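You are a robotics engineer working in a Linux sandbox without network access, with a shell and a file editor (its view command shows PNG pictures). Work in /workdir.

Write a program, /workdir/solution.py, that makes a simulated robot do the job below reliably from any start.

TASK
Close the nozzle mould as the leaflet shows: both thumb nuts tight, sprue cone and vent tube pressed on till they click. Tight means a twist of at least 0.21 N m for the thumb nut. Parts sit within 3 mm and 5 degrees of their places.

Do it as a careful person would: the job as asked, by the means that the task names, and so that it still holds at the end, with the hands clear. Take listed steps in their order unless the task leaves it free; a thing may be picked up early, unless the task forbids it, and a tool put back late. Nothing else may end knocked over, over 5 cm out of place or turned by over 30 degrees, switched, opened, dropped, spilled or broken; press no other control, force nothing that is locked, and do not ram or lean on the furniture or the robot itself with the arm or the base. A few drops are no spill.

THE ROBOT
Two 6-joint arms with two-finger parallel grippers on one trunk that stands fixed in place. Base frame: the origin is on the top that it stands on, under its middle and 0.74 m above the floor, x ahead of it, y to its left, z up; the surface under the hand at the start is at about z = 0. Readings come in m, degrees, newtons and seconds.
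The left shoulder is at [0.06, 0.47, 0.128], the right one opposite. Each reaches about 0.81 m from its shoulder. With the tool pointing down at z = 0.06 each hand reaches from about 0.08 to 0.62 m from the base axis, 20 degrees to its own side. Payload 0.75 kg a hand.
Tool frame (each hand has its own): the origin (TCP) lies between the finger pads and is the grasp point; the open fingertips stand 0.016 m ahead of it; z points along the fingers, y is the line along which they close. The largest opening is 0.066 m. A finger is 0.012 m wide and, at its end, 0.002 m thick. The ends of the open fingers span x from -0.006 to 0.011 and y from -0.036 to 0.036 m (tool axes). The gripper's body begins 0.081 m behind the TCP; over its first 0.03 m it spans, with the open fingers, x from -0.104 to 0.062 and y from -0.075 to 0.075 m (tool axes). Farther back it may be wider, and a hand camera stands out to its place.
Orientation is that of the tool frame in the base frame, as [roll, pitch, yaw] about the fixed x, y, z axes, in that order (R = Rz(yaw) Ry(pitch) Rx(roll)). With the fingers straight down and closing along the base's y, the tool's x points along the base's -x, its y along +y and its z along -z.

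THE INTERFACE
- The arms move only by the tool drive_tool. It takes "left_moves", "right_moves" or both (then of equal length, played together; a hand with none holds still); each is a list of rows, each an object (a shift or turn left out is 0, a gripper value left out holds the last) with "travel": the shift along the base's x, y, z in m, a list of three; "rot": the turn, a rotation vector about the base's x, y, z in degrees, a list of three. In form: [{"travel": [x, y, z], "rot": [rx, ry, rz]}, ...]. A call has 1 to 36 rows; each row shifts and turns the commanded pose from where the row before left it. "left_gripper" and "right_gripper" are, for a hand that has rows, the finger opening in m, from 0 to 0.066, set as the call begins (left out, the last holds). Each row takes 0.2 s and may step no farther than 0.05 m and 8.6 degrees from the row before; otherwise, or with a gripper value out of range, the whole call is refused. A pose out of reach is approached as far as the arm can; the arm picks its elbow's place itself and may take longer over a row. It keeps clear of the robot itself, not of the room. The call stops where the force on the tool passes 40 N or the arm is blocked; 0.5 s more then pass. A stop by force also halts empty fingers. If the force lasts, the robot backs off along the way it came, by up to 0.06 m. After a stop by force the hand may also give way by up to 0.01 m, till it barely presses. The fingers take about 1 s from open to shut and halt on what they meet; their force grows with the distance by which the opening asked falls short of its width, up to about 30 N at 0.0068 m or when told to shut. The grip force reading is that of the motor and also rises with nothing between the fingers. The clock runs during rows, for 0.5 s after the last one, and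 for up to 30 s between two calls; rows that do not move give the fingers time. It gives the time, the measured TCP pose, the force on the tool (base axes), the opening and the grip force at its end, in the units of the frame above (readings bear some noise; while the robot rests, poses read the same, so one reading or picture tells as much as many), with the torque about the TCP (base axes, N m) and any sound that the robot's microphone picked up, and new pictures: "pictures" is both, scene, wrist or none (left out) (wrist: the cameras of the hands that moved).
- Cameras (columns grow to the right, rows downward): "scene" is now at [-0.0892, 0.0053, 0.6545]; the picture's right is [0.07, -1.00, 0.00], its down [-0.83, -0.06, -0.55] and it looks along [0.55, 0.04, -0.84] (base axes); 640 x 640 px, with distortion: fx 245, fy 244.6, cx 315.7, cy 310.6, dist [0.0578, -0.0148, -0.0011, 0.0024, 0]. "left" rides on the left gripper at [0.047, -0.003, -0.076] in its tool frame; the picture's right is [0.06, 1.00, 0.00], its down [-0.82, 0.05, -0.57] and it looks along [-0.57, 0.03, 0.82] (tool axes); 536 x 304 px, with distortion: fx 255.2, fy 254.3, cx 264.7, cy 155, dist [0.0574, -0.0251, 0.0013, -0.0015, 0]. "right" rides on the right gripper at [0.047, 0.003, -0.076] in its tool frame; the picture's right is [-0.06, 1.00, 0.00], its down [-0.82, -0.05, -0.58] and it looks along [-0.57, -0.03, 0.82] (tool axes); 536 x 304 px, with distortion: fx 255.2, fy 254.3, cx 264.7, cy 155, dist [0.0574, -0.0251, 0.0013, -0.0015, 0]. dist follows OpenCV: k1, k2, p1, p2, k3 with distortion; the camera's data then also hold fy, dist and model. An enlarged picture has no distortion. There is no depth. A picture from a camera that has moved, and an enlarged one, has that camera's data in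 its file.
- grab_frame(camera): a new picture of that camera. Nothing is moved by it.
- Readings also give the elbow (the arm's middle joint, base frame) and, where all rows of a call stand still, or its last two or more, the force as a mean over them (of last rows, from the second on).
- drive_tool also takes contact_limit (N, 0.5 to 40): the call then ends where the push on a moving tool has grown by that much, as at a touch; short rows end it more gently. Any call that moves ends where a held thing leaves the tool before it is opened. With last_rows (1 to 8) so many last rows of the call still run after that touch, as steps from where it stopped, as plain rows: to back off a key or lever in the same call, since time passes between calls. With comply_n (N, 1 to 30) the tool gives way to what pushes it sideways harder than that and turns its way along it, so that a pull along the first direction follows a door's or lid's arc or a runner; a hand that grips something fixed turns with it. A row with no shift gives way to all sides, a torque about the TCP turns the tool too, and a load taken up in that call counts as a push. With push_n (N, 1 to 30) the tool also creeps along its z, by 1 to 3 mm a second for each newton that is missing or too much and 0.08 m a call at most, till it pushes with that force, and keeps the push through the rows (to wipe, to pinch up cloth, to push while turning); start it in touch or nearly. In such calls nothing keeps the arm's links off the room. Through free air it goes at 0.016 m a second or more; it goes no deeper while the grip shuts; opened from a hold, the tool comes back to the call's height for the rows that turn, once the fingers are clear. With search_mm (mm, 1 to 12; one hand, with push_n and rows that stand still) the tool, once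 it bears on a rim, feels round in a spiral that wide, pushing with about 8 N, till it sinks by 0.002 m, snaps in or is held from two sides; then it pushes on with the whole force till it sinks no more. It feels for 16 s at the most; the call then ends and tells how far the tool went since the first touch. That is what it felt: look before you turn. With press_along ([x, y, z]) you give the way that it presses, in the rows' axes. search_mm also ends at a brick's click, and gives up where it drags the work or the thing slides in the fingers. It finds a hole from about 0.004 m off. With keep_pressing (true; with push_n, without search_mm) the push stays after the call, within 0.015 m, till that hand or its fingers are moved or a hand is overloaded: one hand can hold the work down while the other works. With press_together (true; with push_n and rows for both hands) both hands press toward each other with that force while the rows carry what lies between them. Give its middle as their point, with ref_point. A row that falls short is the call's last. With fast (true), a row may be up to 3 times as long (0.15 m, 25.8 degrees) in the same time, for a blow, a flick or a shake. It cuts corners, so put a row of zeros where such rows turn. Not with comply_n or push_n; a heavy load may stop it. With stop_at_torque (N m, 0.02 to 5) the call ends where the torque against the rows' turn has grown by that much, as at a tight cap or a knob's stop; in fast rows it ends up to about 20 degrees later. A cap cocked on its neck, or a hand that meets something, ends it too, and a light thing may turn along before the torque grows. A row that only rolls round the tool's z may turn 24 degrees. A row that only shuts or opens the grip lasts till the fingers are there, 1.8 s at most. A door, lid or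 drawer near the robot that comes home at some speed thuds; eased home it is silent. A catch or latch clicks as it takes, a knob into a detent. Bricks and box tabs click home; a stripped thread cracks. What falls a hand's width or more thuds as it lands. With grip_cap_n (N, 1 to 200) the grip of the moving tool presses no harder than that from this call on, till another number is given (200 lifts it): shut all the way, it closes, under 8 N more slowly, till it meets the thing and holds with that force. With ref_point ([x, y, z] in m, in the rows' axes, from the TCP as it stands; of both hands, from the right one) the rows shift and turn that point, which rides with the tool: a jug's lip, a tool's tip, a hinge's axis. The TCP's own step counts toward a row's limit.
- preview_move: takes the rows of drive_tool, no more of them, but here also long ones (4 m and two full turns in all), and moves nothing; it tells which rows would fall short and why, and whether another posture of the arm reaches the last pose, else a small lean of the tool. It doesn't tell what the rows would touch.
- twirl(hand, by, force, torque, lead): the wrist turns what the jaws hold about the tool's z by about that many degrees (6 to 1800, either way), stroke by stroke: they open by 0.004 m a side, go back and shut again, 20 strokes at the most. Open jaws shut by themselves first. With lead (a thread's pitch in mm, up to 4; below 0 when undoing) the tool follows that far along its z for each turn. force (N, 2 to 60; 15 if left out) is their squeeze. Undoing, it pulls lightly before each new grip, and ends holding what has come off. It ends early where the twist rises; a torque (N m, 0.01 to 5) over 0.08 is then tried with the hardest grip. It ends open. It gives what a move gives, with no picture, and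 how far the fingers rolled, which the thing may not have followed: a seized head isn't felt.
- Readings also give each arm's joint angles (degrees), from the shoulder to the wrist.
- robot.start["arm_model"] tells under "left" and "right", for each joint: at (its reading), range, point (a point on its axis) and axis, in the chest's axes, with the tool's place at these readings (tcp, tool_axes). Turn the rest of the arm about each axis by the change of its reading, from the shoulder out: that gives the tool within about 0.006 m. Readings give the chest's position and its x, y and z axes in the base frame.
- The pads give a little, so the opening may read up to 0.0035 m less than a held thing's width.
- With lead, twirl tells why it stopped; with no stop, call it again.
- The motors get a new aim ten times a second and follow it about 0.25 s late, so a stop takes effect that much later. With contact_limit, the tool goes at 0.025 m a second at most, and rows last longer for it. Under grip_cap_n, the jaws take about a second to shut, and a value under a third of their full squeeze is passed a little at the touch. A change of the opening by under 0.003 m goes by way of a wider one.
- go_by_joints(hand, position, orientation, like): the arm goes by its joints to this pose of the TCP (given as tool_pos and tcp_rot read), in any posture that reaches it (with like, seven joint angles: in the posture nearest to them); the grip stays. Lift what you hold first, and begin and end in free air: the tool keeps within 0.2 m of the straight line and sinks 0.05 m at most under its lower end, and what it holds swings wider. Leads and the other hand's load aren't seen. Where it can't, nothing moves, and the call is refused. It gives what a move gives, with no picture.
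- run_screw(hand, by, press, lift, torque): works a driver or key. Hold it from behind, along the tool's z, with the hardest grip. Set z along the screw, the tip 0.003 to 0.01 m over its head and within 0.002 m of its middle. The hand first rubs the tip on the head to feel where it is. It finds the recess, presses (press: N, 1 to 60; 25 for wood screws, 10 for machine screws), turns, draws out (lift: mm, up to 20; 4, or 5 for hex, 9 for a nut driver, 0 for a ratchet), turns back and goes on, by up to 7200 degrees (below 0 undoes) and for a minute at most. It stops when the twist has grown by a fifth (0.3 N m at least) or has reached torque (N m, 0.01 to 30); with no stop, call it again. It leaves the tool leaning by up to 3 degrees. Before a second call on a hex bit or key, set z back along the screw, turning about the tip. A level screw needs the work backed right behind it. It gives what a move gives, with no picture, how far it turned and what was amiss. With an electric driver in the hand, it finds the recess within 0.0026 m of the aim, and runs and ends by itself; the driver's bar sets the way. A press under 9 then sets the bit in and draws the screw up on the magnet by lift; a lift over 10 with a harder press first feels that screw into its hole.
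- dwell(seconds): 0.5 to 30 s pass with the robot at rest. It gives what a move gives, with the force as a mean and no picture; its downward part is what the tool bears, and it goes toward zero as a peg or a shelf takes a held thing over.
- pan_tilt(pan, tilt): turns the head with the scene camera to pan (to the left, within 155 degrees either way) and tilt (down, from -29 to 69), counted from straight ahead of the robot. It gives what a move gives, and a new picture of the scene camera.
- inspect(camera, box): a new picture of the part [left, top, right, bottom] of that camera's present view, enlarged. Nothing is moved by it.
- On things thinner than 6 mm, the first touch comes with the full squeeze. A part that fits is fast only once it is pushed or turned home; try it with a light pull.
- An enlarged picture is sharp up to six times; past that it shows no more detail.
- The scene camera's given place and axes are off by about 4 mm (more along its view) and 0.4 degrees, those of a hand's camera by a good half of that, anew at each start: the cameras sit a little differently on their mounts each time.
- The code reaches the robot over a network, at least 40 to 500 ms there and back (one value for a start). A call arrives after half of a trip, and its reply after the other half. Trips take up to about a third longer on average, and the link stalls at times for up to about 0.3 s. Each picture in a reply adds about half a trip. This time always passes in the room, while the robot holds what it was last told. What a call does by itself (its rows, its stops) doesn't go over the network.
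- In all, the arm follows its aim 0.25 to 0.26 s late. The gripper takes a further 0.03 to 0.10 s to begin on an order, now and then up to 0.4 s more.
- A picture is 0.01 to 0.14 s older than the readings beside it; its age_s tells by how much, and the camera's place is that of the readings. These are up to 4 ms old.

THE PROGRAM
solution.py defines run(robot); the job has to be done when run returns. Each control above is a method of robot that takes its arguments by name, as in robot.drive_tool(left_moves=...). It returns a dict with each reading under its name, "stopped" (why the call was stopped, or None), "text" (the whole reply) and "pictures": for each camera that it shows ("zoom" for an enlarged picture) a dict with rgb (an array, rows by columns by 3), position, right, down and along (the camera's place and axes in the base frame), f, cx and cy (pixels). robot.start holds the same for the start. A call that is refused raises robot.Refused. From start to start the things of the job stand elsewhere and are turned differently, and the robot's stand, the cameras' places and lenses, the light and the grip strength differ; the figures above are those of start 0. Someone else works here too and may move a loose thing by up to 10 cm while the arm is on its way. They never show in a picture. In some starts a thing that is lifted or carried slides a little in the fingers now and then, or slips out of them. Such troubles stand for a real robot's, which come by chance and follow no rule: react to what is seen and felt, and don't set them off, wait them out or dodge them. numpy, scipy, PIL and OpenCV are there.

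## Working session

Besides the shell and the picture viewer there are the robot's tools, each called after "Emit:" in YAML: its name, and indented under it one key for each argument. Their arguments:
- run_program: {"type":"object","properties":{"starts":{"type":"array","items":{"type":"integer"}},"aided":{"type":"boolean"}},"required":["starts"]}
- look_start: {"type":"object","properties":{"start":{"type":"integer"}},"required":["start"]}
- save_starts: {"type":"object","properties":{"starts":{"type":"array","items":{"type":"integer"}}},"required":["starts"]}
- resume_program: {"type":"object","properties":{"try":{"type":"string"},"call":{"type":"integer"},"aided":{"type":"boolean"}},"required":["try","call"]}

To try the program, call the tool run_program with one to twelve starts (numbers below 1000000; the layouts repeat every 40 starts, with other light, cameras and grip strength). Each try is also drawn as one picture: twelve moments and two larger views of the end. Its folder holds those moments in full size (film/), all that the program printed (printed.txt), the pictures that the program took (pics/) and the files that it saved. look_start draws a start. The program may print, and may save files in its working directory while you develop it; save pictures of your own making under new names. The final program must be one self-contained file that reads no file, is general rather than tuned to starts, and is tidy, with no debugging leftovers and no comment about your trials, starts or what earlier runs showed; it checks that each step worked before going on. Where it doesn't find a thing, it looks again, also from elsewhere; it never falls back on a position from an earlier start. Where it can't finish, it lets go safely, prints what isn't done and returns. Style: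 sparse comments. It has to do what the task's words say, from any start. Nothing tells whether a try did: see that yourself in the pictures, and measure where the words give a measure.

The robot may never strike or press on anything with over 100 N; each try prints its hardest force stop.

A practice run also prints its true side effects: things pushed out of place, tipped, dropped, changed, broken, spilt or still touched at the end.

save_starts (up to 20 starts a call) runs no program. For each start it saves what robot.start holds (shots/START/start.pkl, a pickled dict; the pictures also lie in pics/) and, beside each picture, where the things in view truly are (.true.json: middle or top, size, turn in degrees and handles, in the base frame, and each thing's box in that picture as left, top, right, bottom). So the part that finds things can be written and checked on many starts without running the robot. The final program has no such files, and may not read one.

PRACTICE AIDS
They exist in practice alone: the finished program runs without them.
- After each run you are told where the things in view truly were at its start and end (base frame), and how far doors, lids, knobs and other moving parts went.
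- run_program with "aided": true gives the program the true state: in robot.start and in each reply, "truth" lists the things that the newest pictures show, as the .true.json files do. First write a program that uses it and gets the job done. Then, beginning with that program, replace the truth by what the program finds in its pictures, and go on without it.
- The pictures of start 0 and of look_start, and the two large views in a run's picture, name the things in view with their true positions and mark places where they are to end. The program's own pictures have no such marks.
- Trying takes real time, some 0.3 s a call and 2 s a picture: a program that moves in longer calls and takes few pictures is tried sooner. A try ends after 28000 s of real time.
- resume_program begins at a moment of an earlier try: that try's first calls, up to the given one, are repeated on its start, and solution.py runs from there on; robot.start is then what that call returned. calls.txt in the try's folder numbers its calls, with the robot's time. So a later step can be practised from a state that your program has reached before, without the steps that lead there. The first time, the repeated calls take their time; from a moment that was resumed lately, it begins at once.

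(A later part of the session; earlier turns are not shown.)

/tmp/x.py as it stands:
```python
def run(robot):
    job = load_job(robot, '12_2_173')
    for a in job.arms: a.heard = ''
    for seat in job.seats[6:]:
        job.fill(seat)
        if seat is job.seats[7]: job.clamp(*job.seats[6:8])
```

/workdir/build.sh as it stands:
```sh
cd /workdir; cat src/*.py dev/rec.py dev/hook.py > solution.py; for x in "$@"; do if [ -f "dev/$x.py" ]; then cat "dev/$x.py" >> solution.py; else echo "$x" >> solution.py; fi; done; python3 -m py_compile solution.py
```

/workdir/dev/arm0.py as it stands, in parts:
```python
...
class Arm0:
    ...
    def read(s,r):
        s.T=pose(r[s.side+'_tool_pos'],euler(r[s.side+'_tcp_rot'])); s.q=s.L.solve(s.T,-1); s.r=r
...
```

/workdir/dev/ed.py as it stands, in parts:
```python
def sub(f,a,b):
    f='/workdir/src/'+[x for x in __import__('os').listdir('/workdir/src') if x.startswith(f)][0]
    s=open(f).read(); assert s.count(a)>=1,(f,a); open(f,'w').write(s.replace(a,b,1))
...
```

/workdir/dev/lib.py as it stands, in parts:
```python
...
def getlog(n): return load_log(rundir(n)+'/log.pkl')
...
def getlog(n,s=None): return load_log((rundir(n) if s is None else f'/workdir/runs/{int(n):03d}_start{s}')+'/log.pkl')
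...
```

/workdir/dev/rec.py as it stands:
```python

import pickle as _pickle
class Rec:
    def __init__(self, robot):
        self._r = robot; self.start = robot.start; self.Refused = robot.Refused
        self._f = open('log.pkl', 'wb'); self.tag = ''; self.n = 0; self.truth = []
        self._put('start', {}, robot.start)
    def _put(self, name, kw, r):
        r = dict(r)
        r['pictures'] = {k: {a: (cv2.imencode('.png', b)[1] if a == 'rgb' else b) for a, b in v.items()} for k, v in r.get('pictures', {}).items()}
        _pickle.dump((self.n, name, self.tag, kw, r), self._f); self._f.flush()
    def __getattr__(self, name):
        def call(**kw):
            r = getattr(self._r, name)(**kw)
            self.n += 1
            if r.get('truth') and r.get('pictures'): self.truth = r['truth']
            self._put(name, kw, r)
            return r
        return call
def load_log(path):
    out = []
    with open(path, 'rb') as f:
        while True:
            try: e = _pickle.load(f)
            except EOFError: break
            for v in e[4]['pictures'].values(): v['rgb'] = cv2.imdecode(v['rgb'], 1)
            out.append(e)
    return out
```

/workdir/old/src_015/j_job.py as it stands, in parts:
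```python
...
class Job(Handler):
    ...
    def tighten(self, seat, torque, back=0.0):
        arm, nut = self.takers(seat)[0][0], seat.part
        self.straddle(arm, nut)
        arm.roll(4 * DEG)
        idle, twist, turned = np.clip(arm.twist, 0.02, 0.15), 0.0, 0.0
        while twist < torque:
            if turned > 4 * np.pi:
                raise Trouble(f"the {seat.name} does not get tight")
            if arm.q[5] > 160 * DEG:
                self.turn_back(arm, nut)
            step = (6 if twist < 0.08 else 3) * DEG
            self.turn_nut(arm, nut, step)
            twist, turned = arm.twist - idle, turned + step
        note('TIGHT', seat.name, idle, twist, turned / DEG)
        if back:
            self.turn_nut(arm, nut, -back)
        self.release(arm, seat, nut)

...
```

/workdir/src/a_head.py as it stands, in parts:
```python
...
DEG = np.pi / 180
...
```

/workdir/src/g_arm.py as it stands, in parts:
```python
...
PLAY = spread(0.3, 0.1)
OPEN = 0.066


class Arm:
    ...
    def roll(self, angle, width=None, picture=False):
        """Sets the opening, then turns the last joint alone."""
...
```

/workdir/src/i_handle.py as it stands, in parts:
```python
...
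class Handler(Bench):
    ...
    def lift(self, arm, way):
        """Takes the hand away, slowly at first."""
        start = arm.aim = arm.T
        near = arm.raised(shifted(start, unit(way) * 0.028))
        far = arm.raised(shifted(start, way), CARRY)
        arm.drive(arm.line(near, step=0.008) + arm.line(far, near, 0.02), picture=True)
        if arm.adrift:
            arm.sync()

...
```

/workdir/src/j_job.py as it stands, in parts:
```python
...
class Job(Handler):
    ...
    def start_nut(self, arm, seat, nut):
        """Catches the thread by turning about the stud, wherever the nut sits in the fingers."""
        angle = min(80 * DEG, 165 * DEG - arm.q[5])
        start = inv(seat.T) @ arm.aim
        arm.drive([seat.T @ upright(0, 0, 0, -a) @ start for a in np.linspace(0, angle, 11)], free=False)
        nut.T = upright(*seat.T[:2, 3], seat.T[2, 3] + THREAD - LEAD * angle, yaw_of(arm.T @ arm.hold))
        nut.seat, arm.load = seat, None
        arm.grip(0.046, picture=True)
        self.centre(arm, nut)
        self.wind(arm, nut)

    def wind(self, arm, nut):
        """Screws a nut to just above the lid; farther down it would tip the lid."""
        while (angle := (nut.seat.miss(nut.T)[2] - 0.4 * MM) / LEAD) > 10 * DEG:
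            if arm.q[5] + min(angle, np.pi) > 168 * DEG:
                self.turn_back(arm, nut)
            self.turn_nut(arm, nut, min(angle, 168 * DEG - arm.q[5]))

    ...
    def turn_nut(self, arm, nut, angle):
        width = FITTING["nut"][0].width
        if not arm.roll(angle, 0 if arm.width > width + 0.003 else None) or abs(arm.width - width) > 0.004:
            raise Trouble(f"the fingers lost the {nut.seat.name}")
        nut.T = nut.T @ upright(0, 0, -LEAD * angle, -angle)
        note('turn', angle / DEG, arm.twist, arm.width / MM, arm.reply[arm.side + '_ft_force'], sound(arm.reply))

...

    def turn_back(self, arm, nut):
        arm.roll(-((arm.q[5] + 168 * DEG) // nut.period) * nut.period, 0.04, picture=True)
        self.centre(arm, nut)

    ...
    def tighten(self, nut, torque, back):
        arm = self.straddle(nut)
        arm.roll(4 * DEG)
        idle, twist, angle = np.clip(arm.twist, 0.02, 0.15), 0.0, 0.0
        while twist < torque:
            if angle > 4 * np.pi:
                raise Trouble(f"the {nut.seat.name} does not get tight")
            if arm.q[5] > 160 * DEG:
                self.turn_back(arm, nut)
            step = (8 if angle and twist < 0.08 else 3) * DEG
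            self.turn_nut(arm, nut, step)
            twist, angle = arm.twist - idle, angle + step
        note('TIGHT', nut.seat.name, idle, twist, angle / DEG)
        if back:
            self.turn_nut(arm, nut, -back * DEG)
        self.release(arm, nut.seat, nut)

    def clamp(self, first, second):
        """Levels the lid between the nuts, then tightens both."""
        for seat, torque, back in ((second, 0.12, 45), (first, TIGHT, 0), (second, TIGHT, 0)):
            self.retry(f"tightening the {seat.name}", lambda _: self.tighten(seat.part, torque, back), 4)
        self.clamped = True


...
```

```bash
cd /workdir && tail -12 runs/021_start69/calls.txt | cut -c1-400; cat runs/021_start69/printed.txt | tail; cat dev/lib.py dev/ed.py; python3 - <<'E'
exec(open('dev/lib.py').read())
L=getlog(21,69)
for e in L[-10:]:
    n,name,tag,kw,r=e
    print(n,name,tag,{k:(v if 'moves' not in k else (len(v),v[0])) for k,v in kw.items()})
    print('   ',r['text'][:900])
E
```

```text
336 908.0 s drive_tool
337 913.0 s drive_tool
338 914.5 s drive_tool
339 916.0 s drive_tool
340 918.2 s drive_tool
341 919.2 s drive_tool
342 920.2 s drive_tool
343 921.4 s drive_tool
344 923.9 s drive_tool
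345 925.5 s drive_tool
346 927.4 s drive_tool
347 928.9 s drive_tool
tightening the left nut: the fingers lost the left nut
tightening the left nut: a pose is out of the left arm's reach
tightening the left nut: a pose is out of the left arm's reach
tightening the left nut: a pose is out of the left arm's reach
Stopped: tightening the left nut failed. Not done: sprue cone, vent tube, tightening.
The hands stay where they are: a pose is out of the left arm's reach.
import glob,os,sys,json,pickle,time
for _f in sorted(glob.glob('/workdir/src/*.py'))+['/workdir/dev/rec.py','/workdir/dev/hook.py']:
    exec(compile(open(_f).read(),_f,'exec'))
np.set_printoptions(precision=4,suppress=True,linewidth=200)
def grid(ims,out,cols=3,scale=1,labels=None):
    h=max(i.shape[0] for i in ims);w=max(i.shape[1] for i in ims)
    rows=(len(ims)+cols-1)//cols
    W=np.zeros((rows*h,cols*w,3),np.uint8)
    for i,m in enumerate(ims):
        y,x=i//cols*h,i%cols*w
        W[y:y+m.shape[0],x:x+m.shape[1]]=m
        if labels: cv2.putText(W,str(labels[i]),(x+4,y+18),0,0.6,(255,255,0),1,cv2.LINE_AA)
    if scale!=1: W=cv2.resize(W,None,fx=scale,fy=scale,interpolation=cv2.INTER_AREA if scale<1 else cv2.INTER_CUBIC)
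    cv2.imwrite(out,W[:,:,::-1])
def rundir(n): return glob.glob(f'/workdir/runs/{int(n):03d}_*')[0]
def getlog(n): return load_log(rundir(n)+'/log.pkl')
def overlay(view,bodies,others=(),scale=2,crop=None,raw=None):
    im=cv2.resize((view.rgb if raw is None else raw).clip(0,255).astype(np.uint8),None,fx=scale,fy=scale,interpolation=cv2.INTER_CUBIC)
    for b in list(bodies)+list(view.screens):
        t=Trace(view,b,list(others)+list(bodies),spacing=4,most=3000)
        if len(t.uv)<1: continue
        t.search(3); m,w=t.match(1.0)
        for u,mm,ww in zip(t.uv,m,w):
            c=(0,160,255) if b in view.screens else (0,255,0) if abs(mm)<1 and ww>0.03 else (255,0,255)
            cv2.circle(im,tuple((((u+0.5)*scale-0.5)*16).round().astype(int).tolist()),14,c,-1,cv2.LINE_AA,4)
    return im
def true_pose(t,shape,dyaw=0):
    R=rot(Z*(t['yaw']+dyaw)*DEG)
    return pose(np.array(t['centre'])-R@shape.middle,R)
def rundirs(n): return sorted(glob.glob(f'/workdir/runs/{int(n):03d}_*'),key=lambda d:int(d.split('start')[-1]))
def getlog(n,s=None): return load_log((rundir(n) if s is None else f'/workdir/runs/{int(n):03d}_start{s}')+'/log.pkl')
def gam(x): return (255*(x/255)**0.6).astype(np.uint8)
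KIND={'mould base plate':'plate','mould half':'half','oval core':'core','flange clip':'clip','mould lid':'lid','thumb nut':'nut','sprue cone':'cone','vent tube':'tube'}
def euler(a):
    r,p,y=np.array(a)*DEG
    return rot(Z*y)@rot(Y*p)@rot(X*r)
def toolT(r,s): return pose(r[s+'_tool_pos'],euler(r[s+'_tcp_rot']))
for _f in ('/tmp/m.png','/tmp/m2.png'):
    if os.path.exists(_f): os.remove(_f)
def sub(f,a,b):
    f='/workdir/src/'+[x for x in __import__('os').listdir('/workdir/src') if x.startswith(f)][0]
    s=open(f).read(); assert s.count(a)>=1,(f,a); open(f,'w').write(s.replace(a,b,1))
def between(f,a,b,new):
    f='/workdir/src/'+[x for x in __import__('os').listdir('/workdir/src') if x.startswith(f)][0]
    s=open(f).read(); i=s.index(a); j=len(s) if b is None else s.index(b,i); open(f,'w').write(s[:i]+new+s[j:])
338 drive_tool  {'left_moves': (3, {'travel': [0.0019721, 0.0005847, 0.0056383], 'rot': [-1.06898, -0.80921, 4.65332]}), 'pictures': 'wrist'}
    t: 914.5
left_tool_pos: [0.3315, 0.2323, 0.0981]
left_tcp_rot: [-180.0, 1.8, -61.6]
left_ft_force: [3.7, -3.5, -1.3]
left_mean force: [4.0, -3.92, -1.37]
left_torque: [0.14, 0.04, -0.03]
left_gripper_width: 0.0399
left_finger_force: 0.1
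left_joint angles: [41.5, 6.4, 0.0, 107.6, -0.6, 67.7, 160.1]
left_elbow: [0.129, 0.4091, 0.42]
right_tool_pos: [0.2857, -0.6047, 0.2483]
right_tcp_rot: [-179.9, -0.2, -177.2]
right_ft_force: [-0.2, -0.4, -0.1]
right_mean force: [0.4, -0.22, 0.02]
right_torque: [0.01, -0.02, 0.04]
right_gripper_width: 0.0422
right_finger_force: 0.0
right_joint angles: [-30.7, -18.0, 0.0, 104.9, -0.2, 93.2, -33.6]
right_elbow: [0.029, -0.4519, 0.4321]
left joints allow a turn about the tool's z of: [330.0, -10.0]
chest position: [0.0001, -0.0, 0.128]
chest axes: [[1.0, 0.0, 0.0], [0.0, 1.0, 0.0], [0.0, 0.0, 1.0]]
head pan, tilt: [6.1, 56.0]
339 drive_tool  {'left_moves': (3, {'travel': [-0.0015778, -0.0010177, -0.0001139], 'rot': [-0.06414, -0.16966, -0.2959]}), 'pictures': 'wrist'}
    t: 916.0
left_tool_pos: [0.3309, 0.2308, 0.0993]
left_tcp_rot: [-179.8, 1.2, -61.6]
left_ft_force: [5.5, -4.1, -0.9]
left_mean force: [6.06, -4.57, -0.4]
left_torque: [0.07, 0.16, 0.04]
left_gripper_width: 0.0399
left_finger_force: 0.1
left_joint angles: [41.7, 6.0, 0.0, 107.8, -0.6, 67.2, 160.3]
left_elbow: [0.1282, 0.4101, 0.42]
right_tool_pos: [0.2857, -0.6047, 0.2483]
right_tcp_rot: [-179.9, -0.2, -177.2]
right_ft_force: [0.4, 0.2, 0.3]
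right_mean force: [0.29, -0.44, 0.13]
right_torque: [0.02, -0.01, 0.0]
right_gripper_width: 0.0422
right_finger_force: 0.1
right_joint angles: [-30.7, -18.0, 0.0, 104.9, -0.2, 93.2, -33.6]
right_elbow: [0.029, -0.4519, 0.4321]
left joints allow a turn about the tool's z of: [330.0, -10.0]
chest position: [0.0001, -0.0, 0.128]
chest axes: [[1.0, 0.0, 0.0], [0.0, 1.0, 0.0], [0.0, 0.0, 1.0]]
head pan, tilt: [6.1, 56.0]
340 drive_tool  {'left_moves': (7, {'travel': [0, 0, 0]}), 'left_gripper': 0.0}
    t: 918.2
left_tool_pos: [0.3307, 0.231, 0.0993]
left_tcp_rot: [-179.9, 1.0, -68.8]
left_ft_force: [3.5, -2.2, -0.9]
left_torque: [-0.08, 0.07, 0.12]
left_gripper_width: 0.0287
left_finger_force: 25.8
left_joint angles: [41.7, 5.8, 0.0, 108.0, -0.6, 67.0, 153.1]
left_elbow: [0.1271, 0.4099, 0.4201]
right_tool_pos: [0.2857, -0.6047, 0.2483]
right_tcp_rot: [-179.9, -0.2, -177.2]
right_ft_force: [0.0, -1.1, -0.9]
right_torque: [0.03, 0.0, 0.02]
right_gripper_width: 0.0422
right_finger_force: 0.1
right_joint angles: [-30.7, -18.0, 0.0, 104.9, -0.2, 93.2, -33.6]
right_elbow: [0.029, -0.4519, 0.4321]
left joints allow a turn about the tool's z of: [320.0, -20.0]
chest position: [0.0001, -0.0, 0.128]
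chest axes: [[1.0, 0.0, 0.0], [0.0, 1.0, 0.0], [0.0, 0.0, 1.0]]
head pan, tilt: [6.1, 56.0]
341 drive_tool  {'left_moves': (2, {'rot': [0.03005, 0.00578, -2.99984]})}
    t: 919.2
left_tool_pos: [0.3307, 0.2308, 0.0994]
left_tcp_rot: [-179.9, 1.0, -72.2]
left_ft_force: [5.3, -3.7, 1.0]
left_torque: [0.01, 0.11, 0.0]
left_gripper_width: 0.0281
left_finger_force: 26.0
left_joint angles: [41.7, 5.8, 0.0, 108.0, -0.6, 66.9, 149.8]
left_elbow: [0.1271, 0.4099, 0.4201]
right_tool_pos: [0.2857, -0.6047, 0.2483]
right_tcp_rot: [-179.9, -0.2, -177.2]
right_ft_force: [-0.4, -0.9, 0.4]
right_torque: [0.0, 0.02, 0.0]
right_gripper_width: 0.0422
right_finger_force: 0.1
right_joint angles: [-30.7, -18.0, 0.0, 104.9, -0.2, 93.2, -33.6]
right_elbow: [0.029, -0.4519, 0.4321]
left joints allow a turn about the tool's z of: [320.0, -20.0]
chest position: [0.0001, -0.0, 0.128]
chest axes: [[1.0, 0.0, 0.0], [0.0, 1.0, 0.0], [0.0, 0.0, 1.0]]
head pan, tilt: [6.1, 56.0]
342 drive_tool  {'left_moves': (2, {'rot': [0.08013, 0.0154, -7.99958]})}
    t: 920.2
left_tool_pos: [0.3306, 0.2312, 0.0995]
left_tcp_rot: [179.8, 1.0, -79.3]
left_ft_force: [3.4, -3.1, 1.0]
left_torque: [-0.03, 0.11, 0.24]
left_gripper_width: 0.0277
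left_finger_force: 25.4
left_joint angles: [41.6, 5.8, 0.0, 108.0, -0.4, 67.0, 142.4]
left_elbow: [0.1271, 0.4099, 0.4201]
right_tool_pos: [0.2857, -0.6047, 0.2483]
right_tcp_rot: [-179.9, -0.2, -177.2]
right_ft_force: [1.3, -0.3, 0.2]
right_torque: [0.03, 0.0, 0.0]
right_gripper_width: 0.0422
right_finger_force: 0.0
right_joint angles: [-30.7, -18.0, 0.0, 104.9, -0.2, 93.2, -33.6]
right_elbow: [0.029, -0.4519, 0.4321]
left joints allow a turn about the tool's z of: [310.0, -30.0]
chest position: [0.0001, -0.0, 0.128]
chest axes: [[1.0, 0.0, 0.0], [0.0, 1.0, 0.0], [0.0, 0.0, 1.0]]
head pan, tilt: [6.1, 56.0]
343 drive_tool  {'left_moves': (4, {'rot': [-0.15024, -0.02888, 14.99922]})}
    t: 921.4
left_tool_pos: [0.3306, 0.2311, 0.0996]
left_tcp_rot: [-179.6, 0.9, -46.7]
left_ft_force: [2.9, -4.3, 0.1]
left_torque: [0.03, -0.12, -0.05]
left_gripper_width: 0.0277
left_finger_force: 25.9
left_joint angles: [41.7, 5.8, 0.0, 108.0, -0.5, 67.0, 175.1]
left_elbow: [0.1271, 0.4099, 0.4201]
left hand out of reach, approached as far as the arm can: row 3 (row 3: joint 6 at its end (1 is at the shoulder); short by 0.001 m and 11.0 degrees)
right_tool_pos: [0.2859, -0.605, 0.2483]
right_tcp_rot: [-179.9, -0.2, -177.2]
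right_ft_force: [-0.4, -0.1, -0.3]
right_torque: [-0.01, 0.02, 0.04]
right_gripper_width: 0.0422
right_finger_force: 0.1
right_joint angles: [-30.7, -18.0, 0.0, 104.9, -0.2, 93.2, -33.6]
right_elbow: [0.029, -0.4519, 0.4321]
left joints allow a turn about the tool's z of: [350.0, 0.0]
chest position: [0.0001, -0.0, 0.128]
chest axes: [[1.0, 0.0, 0.0], [0.0, 1.0, 0.0], 
344 drive_tool  {'left_moves': (4, {'travel': [0.0, 0.0, 0.0], 'rot': [0.0, 0.0, 0.0]}), 'left_gripper': 0.0407}
    t: 923.9
left_tool_pos: [0.3304, 0.2313, 0.0997]
left_tcp_rot: [-179.6, 1.0, -46.7]
left_ft_force: [-1.0, 1.7, -0.1]
left_mean force: [-2.32, 1.91, -0.77]
left_torque: [-0.13, -0.1, 0.01]
left_gripper_width: 0.0409
left_finger_force: 0.0
left_joint angles: [41.7, 5.8, 0.0, 108.0, -0.5, 67.1, 175.1]
left_elbow: [0.1271, 0.4099, 0.4201]
right_tool_pos: [0.2859, -0.605, 0.2483]
right_tcp_rot: [-179.9, -0.2, -177.2]
right_ft_force: [-0.3, -0.4, 0.5]
right_mean force: [0.18, -0.21, 0.02]
right_torque: [0.01, -0.03, 0.06]
right_gripper_width: 0.0422
right_finger_force: 0.1
right_joint angles: [-30.7, -18.0, 0.0, 104.9, -0.2, 93.2, -33.6]
right_elbow: [0.029, -0.4519, 0.4321]
left joints allow a turn about the tool's z of: [350.0, 0.0]
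chest position: [0.0001, -0.0, 0.128]
chest axes: [[1.0, 0.0, 0.0], [0.0, 1.0, 0.0], [0.0, 0.0, 1.0]]
head pan, tilt: [6.1, 56.0]
345 drive_tool  {'left_moves': (4, {'travel': [0.0, 0.0, 0.0], 'rot': [0.0, 0.0, 0.0]}), 'left_gripper': 0.053899999999999997}
    t: 925.5
left_tool_pos: [0.3305, 0.2309, 0.0997]
left_tcp_rot: [-179.8, 1.0, -46.8]
left_ft_force: [0.0, -0.4, 0.6]
left_mean force: [-0.07, -0.21, 0.41]
left_torque: [0.14, 0.03, -0.01]
left_gripper_width: 0.0538
left_finger_force: 0.1
left_joint angles: [41.7, 5.8, 0.0, 108.0, -0.3, 67.1, 174.9]
left_elbow: [0.1271, 0.4099, 0.4201]
right_tool_pos: [0.2859, -0.605, 0.2483]
right_tcp_rot: [-179.9, -0.2, -177.2]
right_ft_force: [0.7, 0.7, -0.6]
right_mean force: [0.16, -0.12, 0.09]
right_torque: [-0.02, -0.02, 0.02]
right_gripper_width: 0.0422
right_finger_force: 0.1
right_joint angles: [-30.7, -18.0, 0.0, 104.9, -0.2, 93.2, -33.6]
right_elbow: [0.029, -0.4519, 0.4321]
left joints allow a turn about the tool's z of: [350.0, 0.0]
chest position: [0.0001, -0.0, 0.128]
chest axes: [[1.0, 0.0, 0.0], [0.0, 1.0, 0.0], [0.0, 0.0, 1.0]]
head pan, tilt: [6.1, 56.0]
346 drive_tool  {'left_moves': (4, {'travel': [0.0, 0.0, 0.0], 'rot': [0.0, 0.0, 0.0]}), 'left_gripper': 0.066}
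    t: 927.4
left_tool_pos: [0.3309, 0.2316, 0.0997]
left_tcp_rot: [-179.5, 1.0, -46.9]
left_ft_force: [0.9, -0.4, 0.3]
left_mean force: [0.68, 0.01, 0.64]
left_torque: [0.04, 0.13, 0.01]
left_gripper_width: 0.0657
left_finger_force: 0.0
left_joint angles: [41.7, 5.8, 0.0, 108.0, -0.7, 67.0, 175.1]
left_elbow: [0.1271, 0.4099, 0.4201]
right_tool_pos: [0.2859, -0.605, 0.2483]
right_tcp_rot: [-179.9, -0.2, -177.2]
right_ft_force: [0.4, -0.1, 0.0]
right_mean force: [0.27, -0.24, 0.04]
right_torque: [0.09, 0.02, 0.03]
right_gripper_width: 0.0422
right_finger_force: 0.0
right_joint angles: [-30.7, -18.0, 0.0, 104.9, -0.2, 93.2, -33.6]
right_elbow: [0.029, -0.4519, 0.4321]
left joints allow a turn about the tool's z of: [350.0, 0.0]
chest position: [0.0001, -0.0, 0.128]
chest axes: [[1.0, 0.0, 0.0], [0.0, 1.0, 0.0], [0.0, 0.0, 1.0]]
head pan, tilt: [6.1, 56.0]
347 drive_tool  {'left_moves': (4, {'travel': [0.0, 0.0, 0.0], 'rot': [0.0, 0.0, 0.0]}), 'left_gripper': 0.066}
    t: 928.9
left_tool_pos: [0.3309, 0.2316, 0.0996]
left_tcp_rot: [-179.4, 1.0, -46.9]
left_ft_force: [1.0, 0.1, 0.1]
left_mean force: [0.8, -0.04, 0.74]
left_torque: [0.06, 0.13, 0.03]
left_gripper_width: 0.0657
left_finger_force: 0.1
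left_joint angles: [41.7, 5.8, 0.0, 108.0, -0.7, 67.0, 175.1]
left_elbow: [0.1271, 0.4099, 0.4201]
right_tool_pos: [0.2859, -0.605, 0.2483]
right_tcp_rot: [-179.9, -0.2, -177.2]
right_ft_force: [-0.3, 0.0, -0.6]
right_mean force: [0.1, -0.22, -0.06]
right_torque: [0.0, 0.03, 0.03]
right_gripper_width: 0.0422
right_finger_force: 0.1
right_joint angles: [-30.7, -18.0, 0.0, 104.9, -0.2, 93.2, -33.6]
right_elbow: [0.029, -0.4519, 0.4321]
left joints allow a turn about the tool's z of: [350.0, 0.0]
chest position: [0.0001, -0.0, 0.128]
chest axes: [[1.0, 0.0, 0.0], [0.0, 1.0, 0.0], [0.0, 0.0, 1.0]]
head pan, tilt: [6.1, 56.0]
```

```bash
cd /workdir && cat src/d_parts.py | sed -n 60,135p; python3 - <<'E'
import pickle,numpy as np
s=pickle.load(open('shots/0/start.pkl','rb'))
print(s['arm_model']['left']['range'])
E
grep -h TIGHT runs/021_*/notes.txt | cut -c1-80
```

```text
def leaflet_shape():
    shape = Shape(loft([(rect(-210, 210, -96, 96), 0), (rect(-210, 210, 42, 46), 265)]))
    shape.boxes = np.array([[[-210, -100 + 0.52 * z, z], [210, 96, z + 19]] for z in range(0, 265, 19)]) * MM
    return shape


SHAPES = {
    "plate": plate_shape(), "half": half_shape(), "clip": clip_shape(), "lid": lid_shape(), "nut": nut_shape(),
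    "cone": cone_shape(), "leaflet": leaflet_shape(), "spigots": Shape(*spigots()),
    "core": Shape(loft([(oval(29, 13.05, 2.85, 48), 0), (oval(26, 10.05, 2.85, 48), 50)])),
    "tube": Shape(lathe([(7.82, 0), (7.82, 40), (4.72, 40), (4.72, 0)], hollow=True), turned=True),
}
PAINT = {"core": "green", "half": "orange", "clip": "blue", "nut": "yellow", "tube": "red"}


def finger_shapes(side):
    def piece(*levels):
        return Shape(loft([(rect(x0, x1, side * y0, side * y1), z) for x0, x1, y0, y1, z in levels]))

    return (piece((-18, 17.47, 4.46, 21.5, -29), (-1.77, 8.2, 0, 1.8, 16.7)),
            piece((-26, 18, 9, 30, -81), (-30, 25, 7, 30, -55), (-25, 27, 6.2, 29, -47), (-22, 24, 5.5, 28, -40),
                  (-19.5, 18.8, 4.8, 24, -33), (-17.8, 17.3, 4.5, 21.3, -28.5)))


FINGERS = {side: finger_shapes(side) for side in (1, -1)}
PALM = Shape(*[block(x0, x1, -y, y, [(0, z0), (0, z1)]) for x0, x1, y, z0, z1 in (
    (-38, 28, 75, -114, -81), (28, 66, 12, -96, -71), (-104, -38, 24, -150, -81), (-38, 28, 33, -225, -114))])
LIMB = Shape(block(-30, 30, -35, 35, [(0, -20), (0, 325)]))
MAST = [Body(Shape(lathe([(50, 0), (50, 12)], n=12), lathe([(36, 12), (36, 45)], n=12), turned=True), np.eye(4)),
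        Body(Shape(lathe([(22, 0), (22, 500)], n=12), turned=True), pose(R=rot(-Y * 10 * DEG)))]
FOOT = Shape(lathe([(100, 0), (100, 80)], n=12), lathe([(55, 80), (55, 150)], n=12), turned=True)

# the turn after which a part looks the same
PERIOD = {"plate": 180, "core": 180, "nut": 36, "cone": 1, "tube": 1}
# the sides that a fallen part may lie on, grouped by the number of turns that stand it up
SIDES = {"core": [[(0, 1, 0.06), (1, 0, 0.06)], [Z]],
         "half": [[-Y, (0, 0.517, -0.856)], [Z, (0.85, -0.53, 0), (-0.85, -0.53, 0)],
                  [(0.513, 0.858, 0), (-0.513, 0.858, 0)], [Y]],
         "clip": [[X, -X, Y, -Y]], "lid": [[Z]], "nut": [[X, Y], [Z]],
         "cone": [[(0.952, 0, -0.306), X], [Z]], "tube": [[X]]}


def swing(a, b):
    """The least turn that takes one direction to another."""
    axis = np.cross(a, b)
    return rot((unit(axis) if norm(axis) > 1e-9 else X) * np.arctan2(norm(axis), np.dot(a, b)))


class Part(Body):
    def __init__(self, kind):
        super().__init__(SHAPES[kind], None, PAINT.get(kind))
        self.kind, self.period = kind, PERIOD.get(kind, 360) * DEG
        self.round = self.shape.turned
        self.seat = None
        middle = pose(self.shape.middle)
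        flips = [middle @ pose(R=rot(X * a)) @ inv(middle) for a in (0, np.pi)[:1 + (kind in ("clip", "tube"))]]
        self.twins = np.array([flip @ upright(0, 0, 0, yaw) for flip in flips
                               for yaw in np.arange(0, 359 * DEG, max(self.period, 15 * DEG))])
        self.rests = [(turns, self.landed(pose(R=swing(down, -Z)) @ inv(middle)))
                      for turns, sides in enumerate([[-Z]] + SIDES.get(kind, [])) for down in sides]

    def landed(self, T):
        return shifted(T, -Z * apply(T, self.shape.hull)[:, 2].min())

    @property
    def flat(self):
        return self.nearest_rest(self.T)[0] < 0.1 * DEG and abs(self.hull[:, 2].min()) < 0.1 * MM

    def nearest_rest(self, T):
        """The angle from a pose to the nearest way of lying, the turns that stand this up, and its pose."""
        if self.period < 2 * DEG and abs(T[2, 2]) < 0.9:
            T = T @ upright(0, 0, 0, np.arctan2(-T[2, 1], -T[2, 0]))
        cosine, turns, V, rest = max(((V[2, :3] @ rest[2, :3], turns, V, rest) for V in T @ self.twins
                                      for turns, rest in self.rests), key=lambda s: round(s[0], 9))
        R = swing(V[:3, :3] @ rest[2, :3], Z) @ V[:3, :3]
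        return np.arccos(min(cosine, 1)), turns, self.landed(pose(apply(V, self.shape.middle), R) @ pose(-self.shape.middle))
[[-175.0, 175.0], [-104.0, 70.0], [0.0, 0.0], [2.0, 178.0], [-175.0, 175.0], [-105.0, 126.0], [-175.0, 175.0]]
323 TIGHT left nut 0.06 0.17 334.0
369 TIGHT right nut 0.04 0.38 235.0
385 TIGHT left nut 0.03 0.37 23.0
286 TIGHT left nut 0.02 0.13 166.0
324 TIGHT right nut 0.07 0.37 182.0
346 TIGHT left nut 0.02 0.40 41.0
415 TIGHT left nut 0.02 0.12 211.0
493 TIGHT right nut 0.06 0.44 375.0
509 TIGHT left nut 0.02 0.34 26.0
342 TIGHT left nut 0.02 0.22 286.0
393 TIGHT left nut 0.02 0.14 174.0
436 TIGHT right nut 0.02 0.39 186.0
467 TIGHT left nut 0.03 0.35 68.0
326 TIGHT left nut 0.02 0.13 265.0
376 TIGHT right nut 0.02 0.43 204.0
396 TIGHT left nut 0.03 0.36 40.0
352 TIGHT left nut 0.02 0.13 180.0
392 TIGHT right nut 0.02 0.36 182.0
413 TIGHT left nut 0.02 0.36 41.0
339 TIGHT left nut 0.02 0.17 182.0
379 TIGHT right nut 0.04 0.36 177.0
399 TIGHT left nut 0.03 0.35 35.0
308 TIGHT left nut 0.02 0.13 171.0
347 TIGHT right nut 0.02 0.38 167.0
369 TIGHT left nut 0.04 0.36 43.0
306 TIGHT left nut 0.02 0.14 255.0
345 TIGHT right nut 0.02 0.35 164.0
367 TIGHT left nut 0.02 0.41 44.0
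353 TIGHT left nut 0.02 0.12 180.0
392 TIGHT right nut 0.02 0.35 172.0
414 TIGHT left nut 0.02 0.38 44.0
303 TIGHT left nut 0.02 0.13 233.0
377 TIGHT right nut 0.02 0.43 327.0
391 TIGHT left nut 0.02 0.37 20.0
```

```bash
cd /workdir && cat dev/rec.py dev/hook.py dev/drop.py
```

```text
import pickle as _pickle
class Rec:
    def __init__(self, robot):
        self._r = robot; self.start = robot.start; self.Refused = robot.Refused
        self._f = open('log.pkl', 'wb'); self.tag = ''; self.n = 0; self.truth = []
        self._put('start', {}, robot.start)
    def _put(self, name, kw, r):
        r = dict(r)
        r['pictures'] = {k: {a: (cv2.imencode('.png', b)[1] if a == 'rgb' else b) for a, b in v.items()} for k, v in r.get('pictures', {}).items()}
        _pickle.dump((self.n, name, self.tag, kw, r), self._f); self._f.flush()
    def __getattr__(self, name):
        def call(**kw):
            r = getattr(self._r, name)(**kw)
            self.n += 1
            if r.get('truth') and r.get('pictures'): self.truth = r['truth']
            self._put(name, kw, r)
            return r
        return call
def load_log(path):
    out = []
    with open(path, 'rb') as f:
        while True:
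            try: e = _pickle.load(f)
            except EOFError: break
            for v in e[4]['pictures'].values(): v['rgb'] = cv2.imdecode(v['rgb'], 1)
            out.append(e)
    return out

import os as _os
U = np.array([MM] * 3 + [DEG] * 3)
STRICT = False
_rec = None
def _fmt(x):
    if isinstance(x, dict): return '{' + ' '.join(f'{k}:{_fmt(v)}' for k, v in x.items()) + '}'
    if isinstance(x, (list, tuple, np.ndarray)): return '[' + ' '.join(_fmt(v) for v in x) + ']'
    if isinstance(x, (float, np.floating)): return f'{x:.2f}' if abs(x) < 1 else f'{x:.1f}'
    return str(x)
def note(*a):
    if _rec: open('notes.txt', 'a').write(f'{_rec.n} ' + ' '.join(_fmt(x) for x in a) + '\n')
def sound(r):
    return [l for l in r['text'].split('\n') if l and not l.startswith(('t:', 'left_', 'right_', 'chest', 'head', 'left joints', 'right joints'))]
def shot(view, bodies, others, name, *a):
    note('  ' + name, *a)
    if not _rec: return
    _os.makedirs('dbg', exist_ok=True)
    k = 1.5 if view.size[0] < 600 else 1.0
    im = cv2.resize((255 * (view.rgb.clip(0, 255) / 255) ** 0.7).astype(np.uint8), None, fx=k, fy=k, interpolation=cv2.INTER_CUBIC)
    for b in bodies:
        t = Trace(view, b, list(others) + list(bodies), spacing=5)
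        if len(t.uv) < 1: continue
        t.search(3, 0.25); m, w = t.match(1.0)
        for u, mm, ww in zip(t.uv, m, w):
            cv2.circle(im, tuple((((u + 0.5) * k - 0.5) * 16).round().astype(int).tolist()), 14, (0, 255, 0) if abs(mm) < 1 and ww > 0.03 else (255, 0, 255), -1, cv2.LINE_AA, 4)
    cv2.imwrite(f'dbg/{_rec.n:03d}_{name}.jpg', im[:, :, ::-1])
_run = run
def run(robot):
    global _rec
    _rec = Rec(robot)
    _run(_rec)
def load_job(robot, name):
    global _rec
    _rec = Rec(robot)
    class Un(_pickle.Unpickler):
        def find_class(self, module, n):
            return globals()[n] if module == 'solmod' else super().find_class(module, n)
    job = Un(open(f'/workdir/states/{name}.pkl', 'rb')).load()
    for o in (job, *job.arms): o.robot = _rec
    return job
def truth(kind, p):
    ts = [t for t in (_rec.truth if _rec else []) if kind in t['name'].split()]
    if not ts: return None
    t = min(ts, key=lambda t: norm(np.array(t['centre']) - p))
    return ('TRUE', (np.array(t['centre']) - p) / MM, t.get('tilt'))

# dev harness: lets parts fall on purpose to practise the recovery
DROPS, DROP_KINDS, DROP_SEED, DROP_SHARE = 3, "core half clip lid nut cone tube", 0, (0.1, 1.0)
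_carry = Job.carry
def _dropping(self, arm, T):
    if not hasattr(self, 'todo'):
        self.rng = np.random.default_rng(int(abs(sum(self.robot.start['left_tool_pos'])) * 1e4) + DROP_SEED)
        self.todo = list(self.rng.permutation(DROP_KINDS.split())[:DROPS])
        print('will drop', *self.todo)
    part = arm.load
    if part.kind not in self.todo or (part.kind in ('half', 'clip', 'nut') and self.rng.random() < 0.3):
        return _carry(self, arm, T)
    self.todo.remove(part.kind)
    for other in self.arms:
        if other is not arm:
            self.park(other)
    path = arm.route(arm.raised(T @ inv(arm.hold)), self.obstacles(arm))
    arm.drive(path[:1 + int(len(path) * self.rng.uniform(*DROP_SHARE))])
    for _ in range(30):
        a = self.rng.uniform(0, 2 * np.pi)
        V = nudged(arm.aim, np.r_[0, 0, 0.005, np.array([np.cos(a), np.sin(a), 0]) * self.rng.uniform(5, 45) * DEG])
        q = arm.joints(V, 10 * DEG)
        if q is not None and clearance(arm.bodies(q), self.obstacles(arm)) > 0.008 and arm.off_foot(q, OPEN) > 0.005:
            arm.move(V)
            break
    note('DROP', part.kind, part.at(arm.T @ arm.hold).middle / MM, 180 - tilt_of(arm.T) / DEG)
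    arm.grip(OPEN)
    arm.grip(0)
    arm.order, arm.aim, arm.adrift = arm.order, arm.T, True
    raise Trouble('dropped on purpose')
Job.carry = _dropping
```

```bash
cd /workdir && cp -r src old/src_021 && python3 - <<'E'
exec(open('dev/ed.py').read())
sub('j_','''    def turn_back(self, arm, nut):
        arm.roll(-((arm.q[5] + 168 * DEG) // nut.period) * nut.period, 0.04, picture=True)''','''    def turn_back(self, arm, nut, spare=0):
        arm.roll(-((arm.q[5] + ROLL - spare) // nut.period) * nut.period, 0.04, picture=True)''')
sub('j_','''            if arm.q[5] > 160 * DEG:
                self.turn_back(arm, nut)''','''            if arm.q[5] > ROLL - 8 * DEG:
                self.turn_back(arm, nut, back)''')
sub('j_','self.turn_nut(arm, nut, -back * DEG)','self.turn_nut(arm, nut, -back)')
sub('j_','((second, 0.12, 45), (first','((second, 0.12, 45 * DEG), (first')
sub('j_','''            if arm.q[5] + min(angle, np.pi) > 168 * DEG:
                self.turn_back(arm, nut)
            self.turn_nut(arm, nut, min(angle, 168 * DEG - arm.q[5]))''','''            if arm.q[5] + min(angle, np.pi) > ROLL:
                self.turn_back(arm, nut)
            self.turn_nut(arm, nut, min(angle, ROLL - arm.q[5]))''')
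sub('j_','angle = min(80 * DEG, 165 * DEG - arm.q[5])','angle = min(80 * DEG, ROLL - 2 * DEG - arm.q[5])')
sub('g_','OPEN = 0.066\n','OPEN = 0.066\nROLL = 166 * DEG  # how far the last joint is used either way\n')
sub('i_','''        """Takes the hand away, slowly at first."""
''','''        """Takes the hand away, slowly at first."""
        if abs(arm.q[5]) > ROLL + DEG:
            arm.roll(np.clip(arm.q[5], -ROLL, ROLL) - arm.q[5])
''')
E
grep -n "16[0-9] \* DEG" src/*.py; sh build.sh && echo ok
```

```text
src/g_arm.py:22:ROLL = 166 * DEG  # how far the last joint is used either way
ok
```

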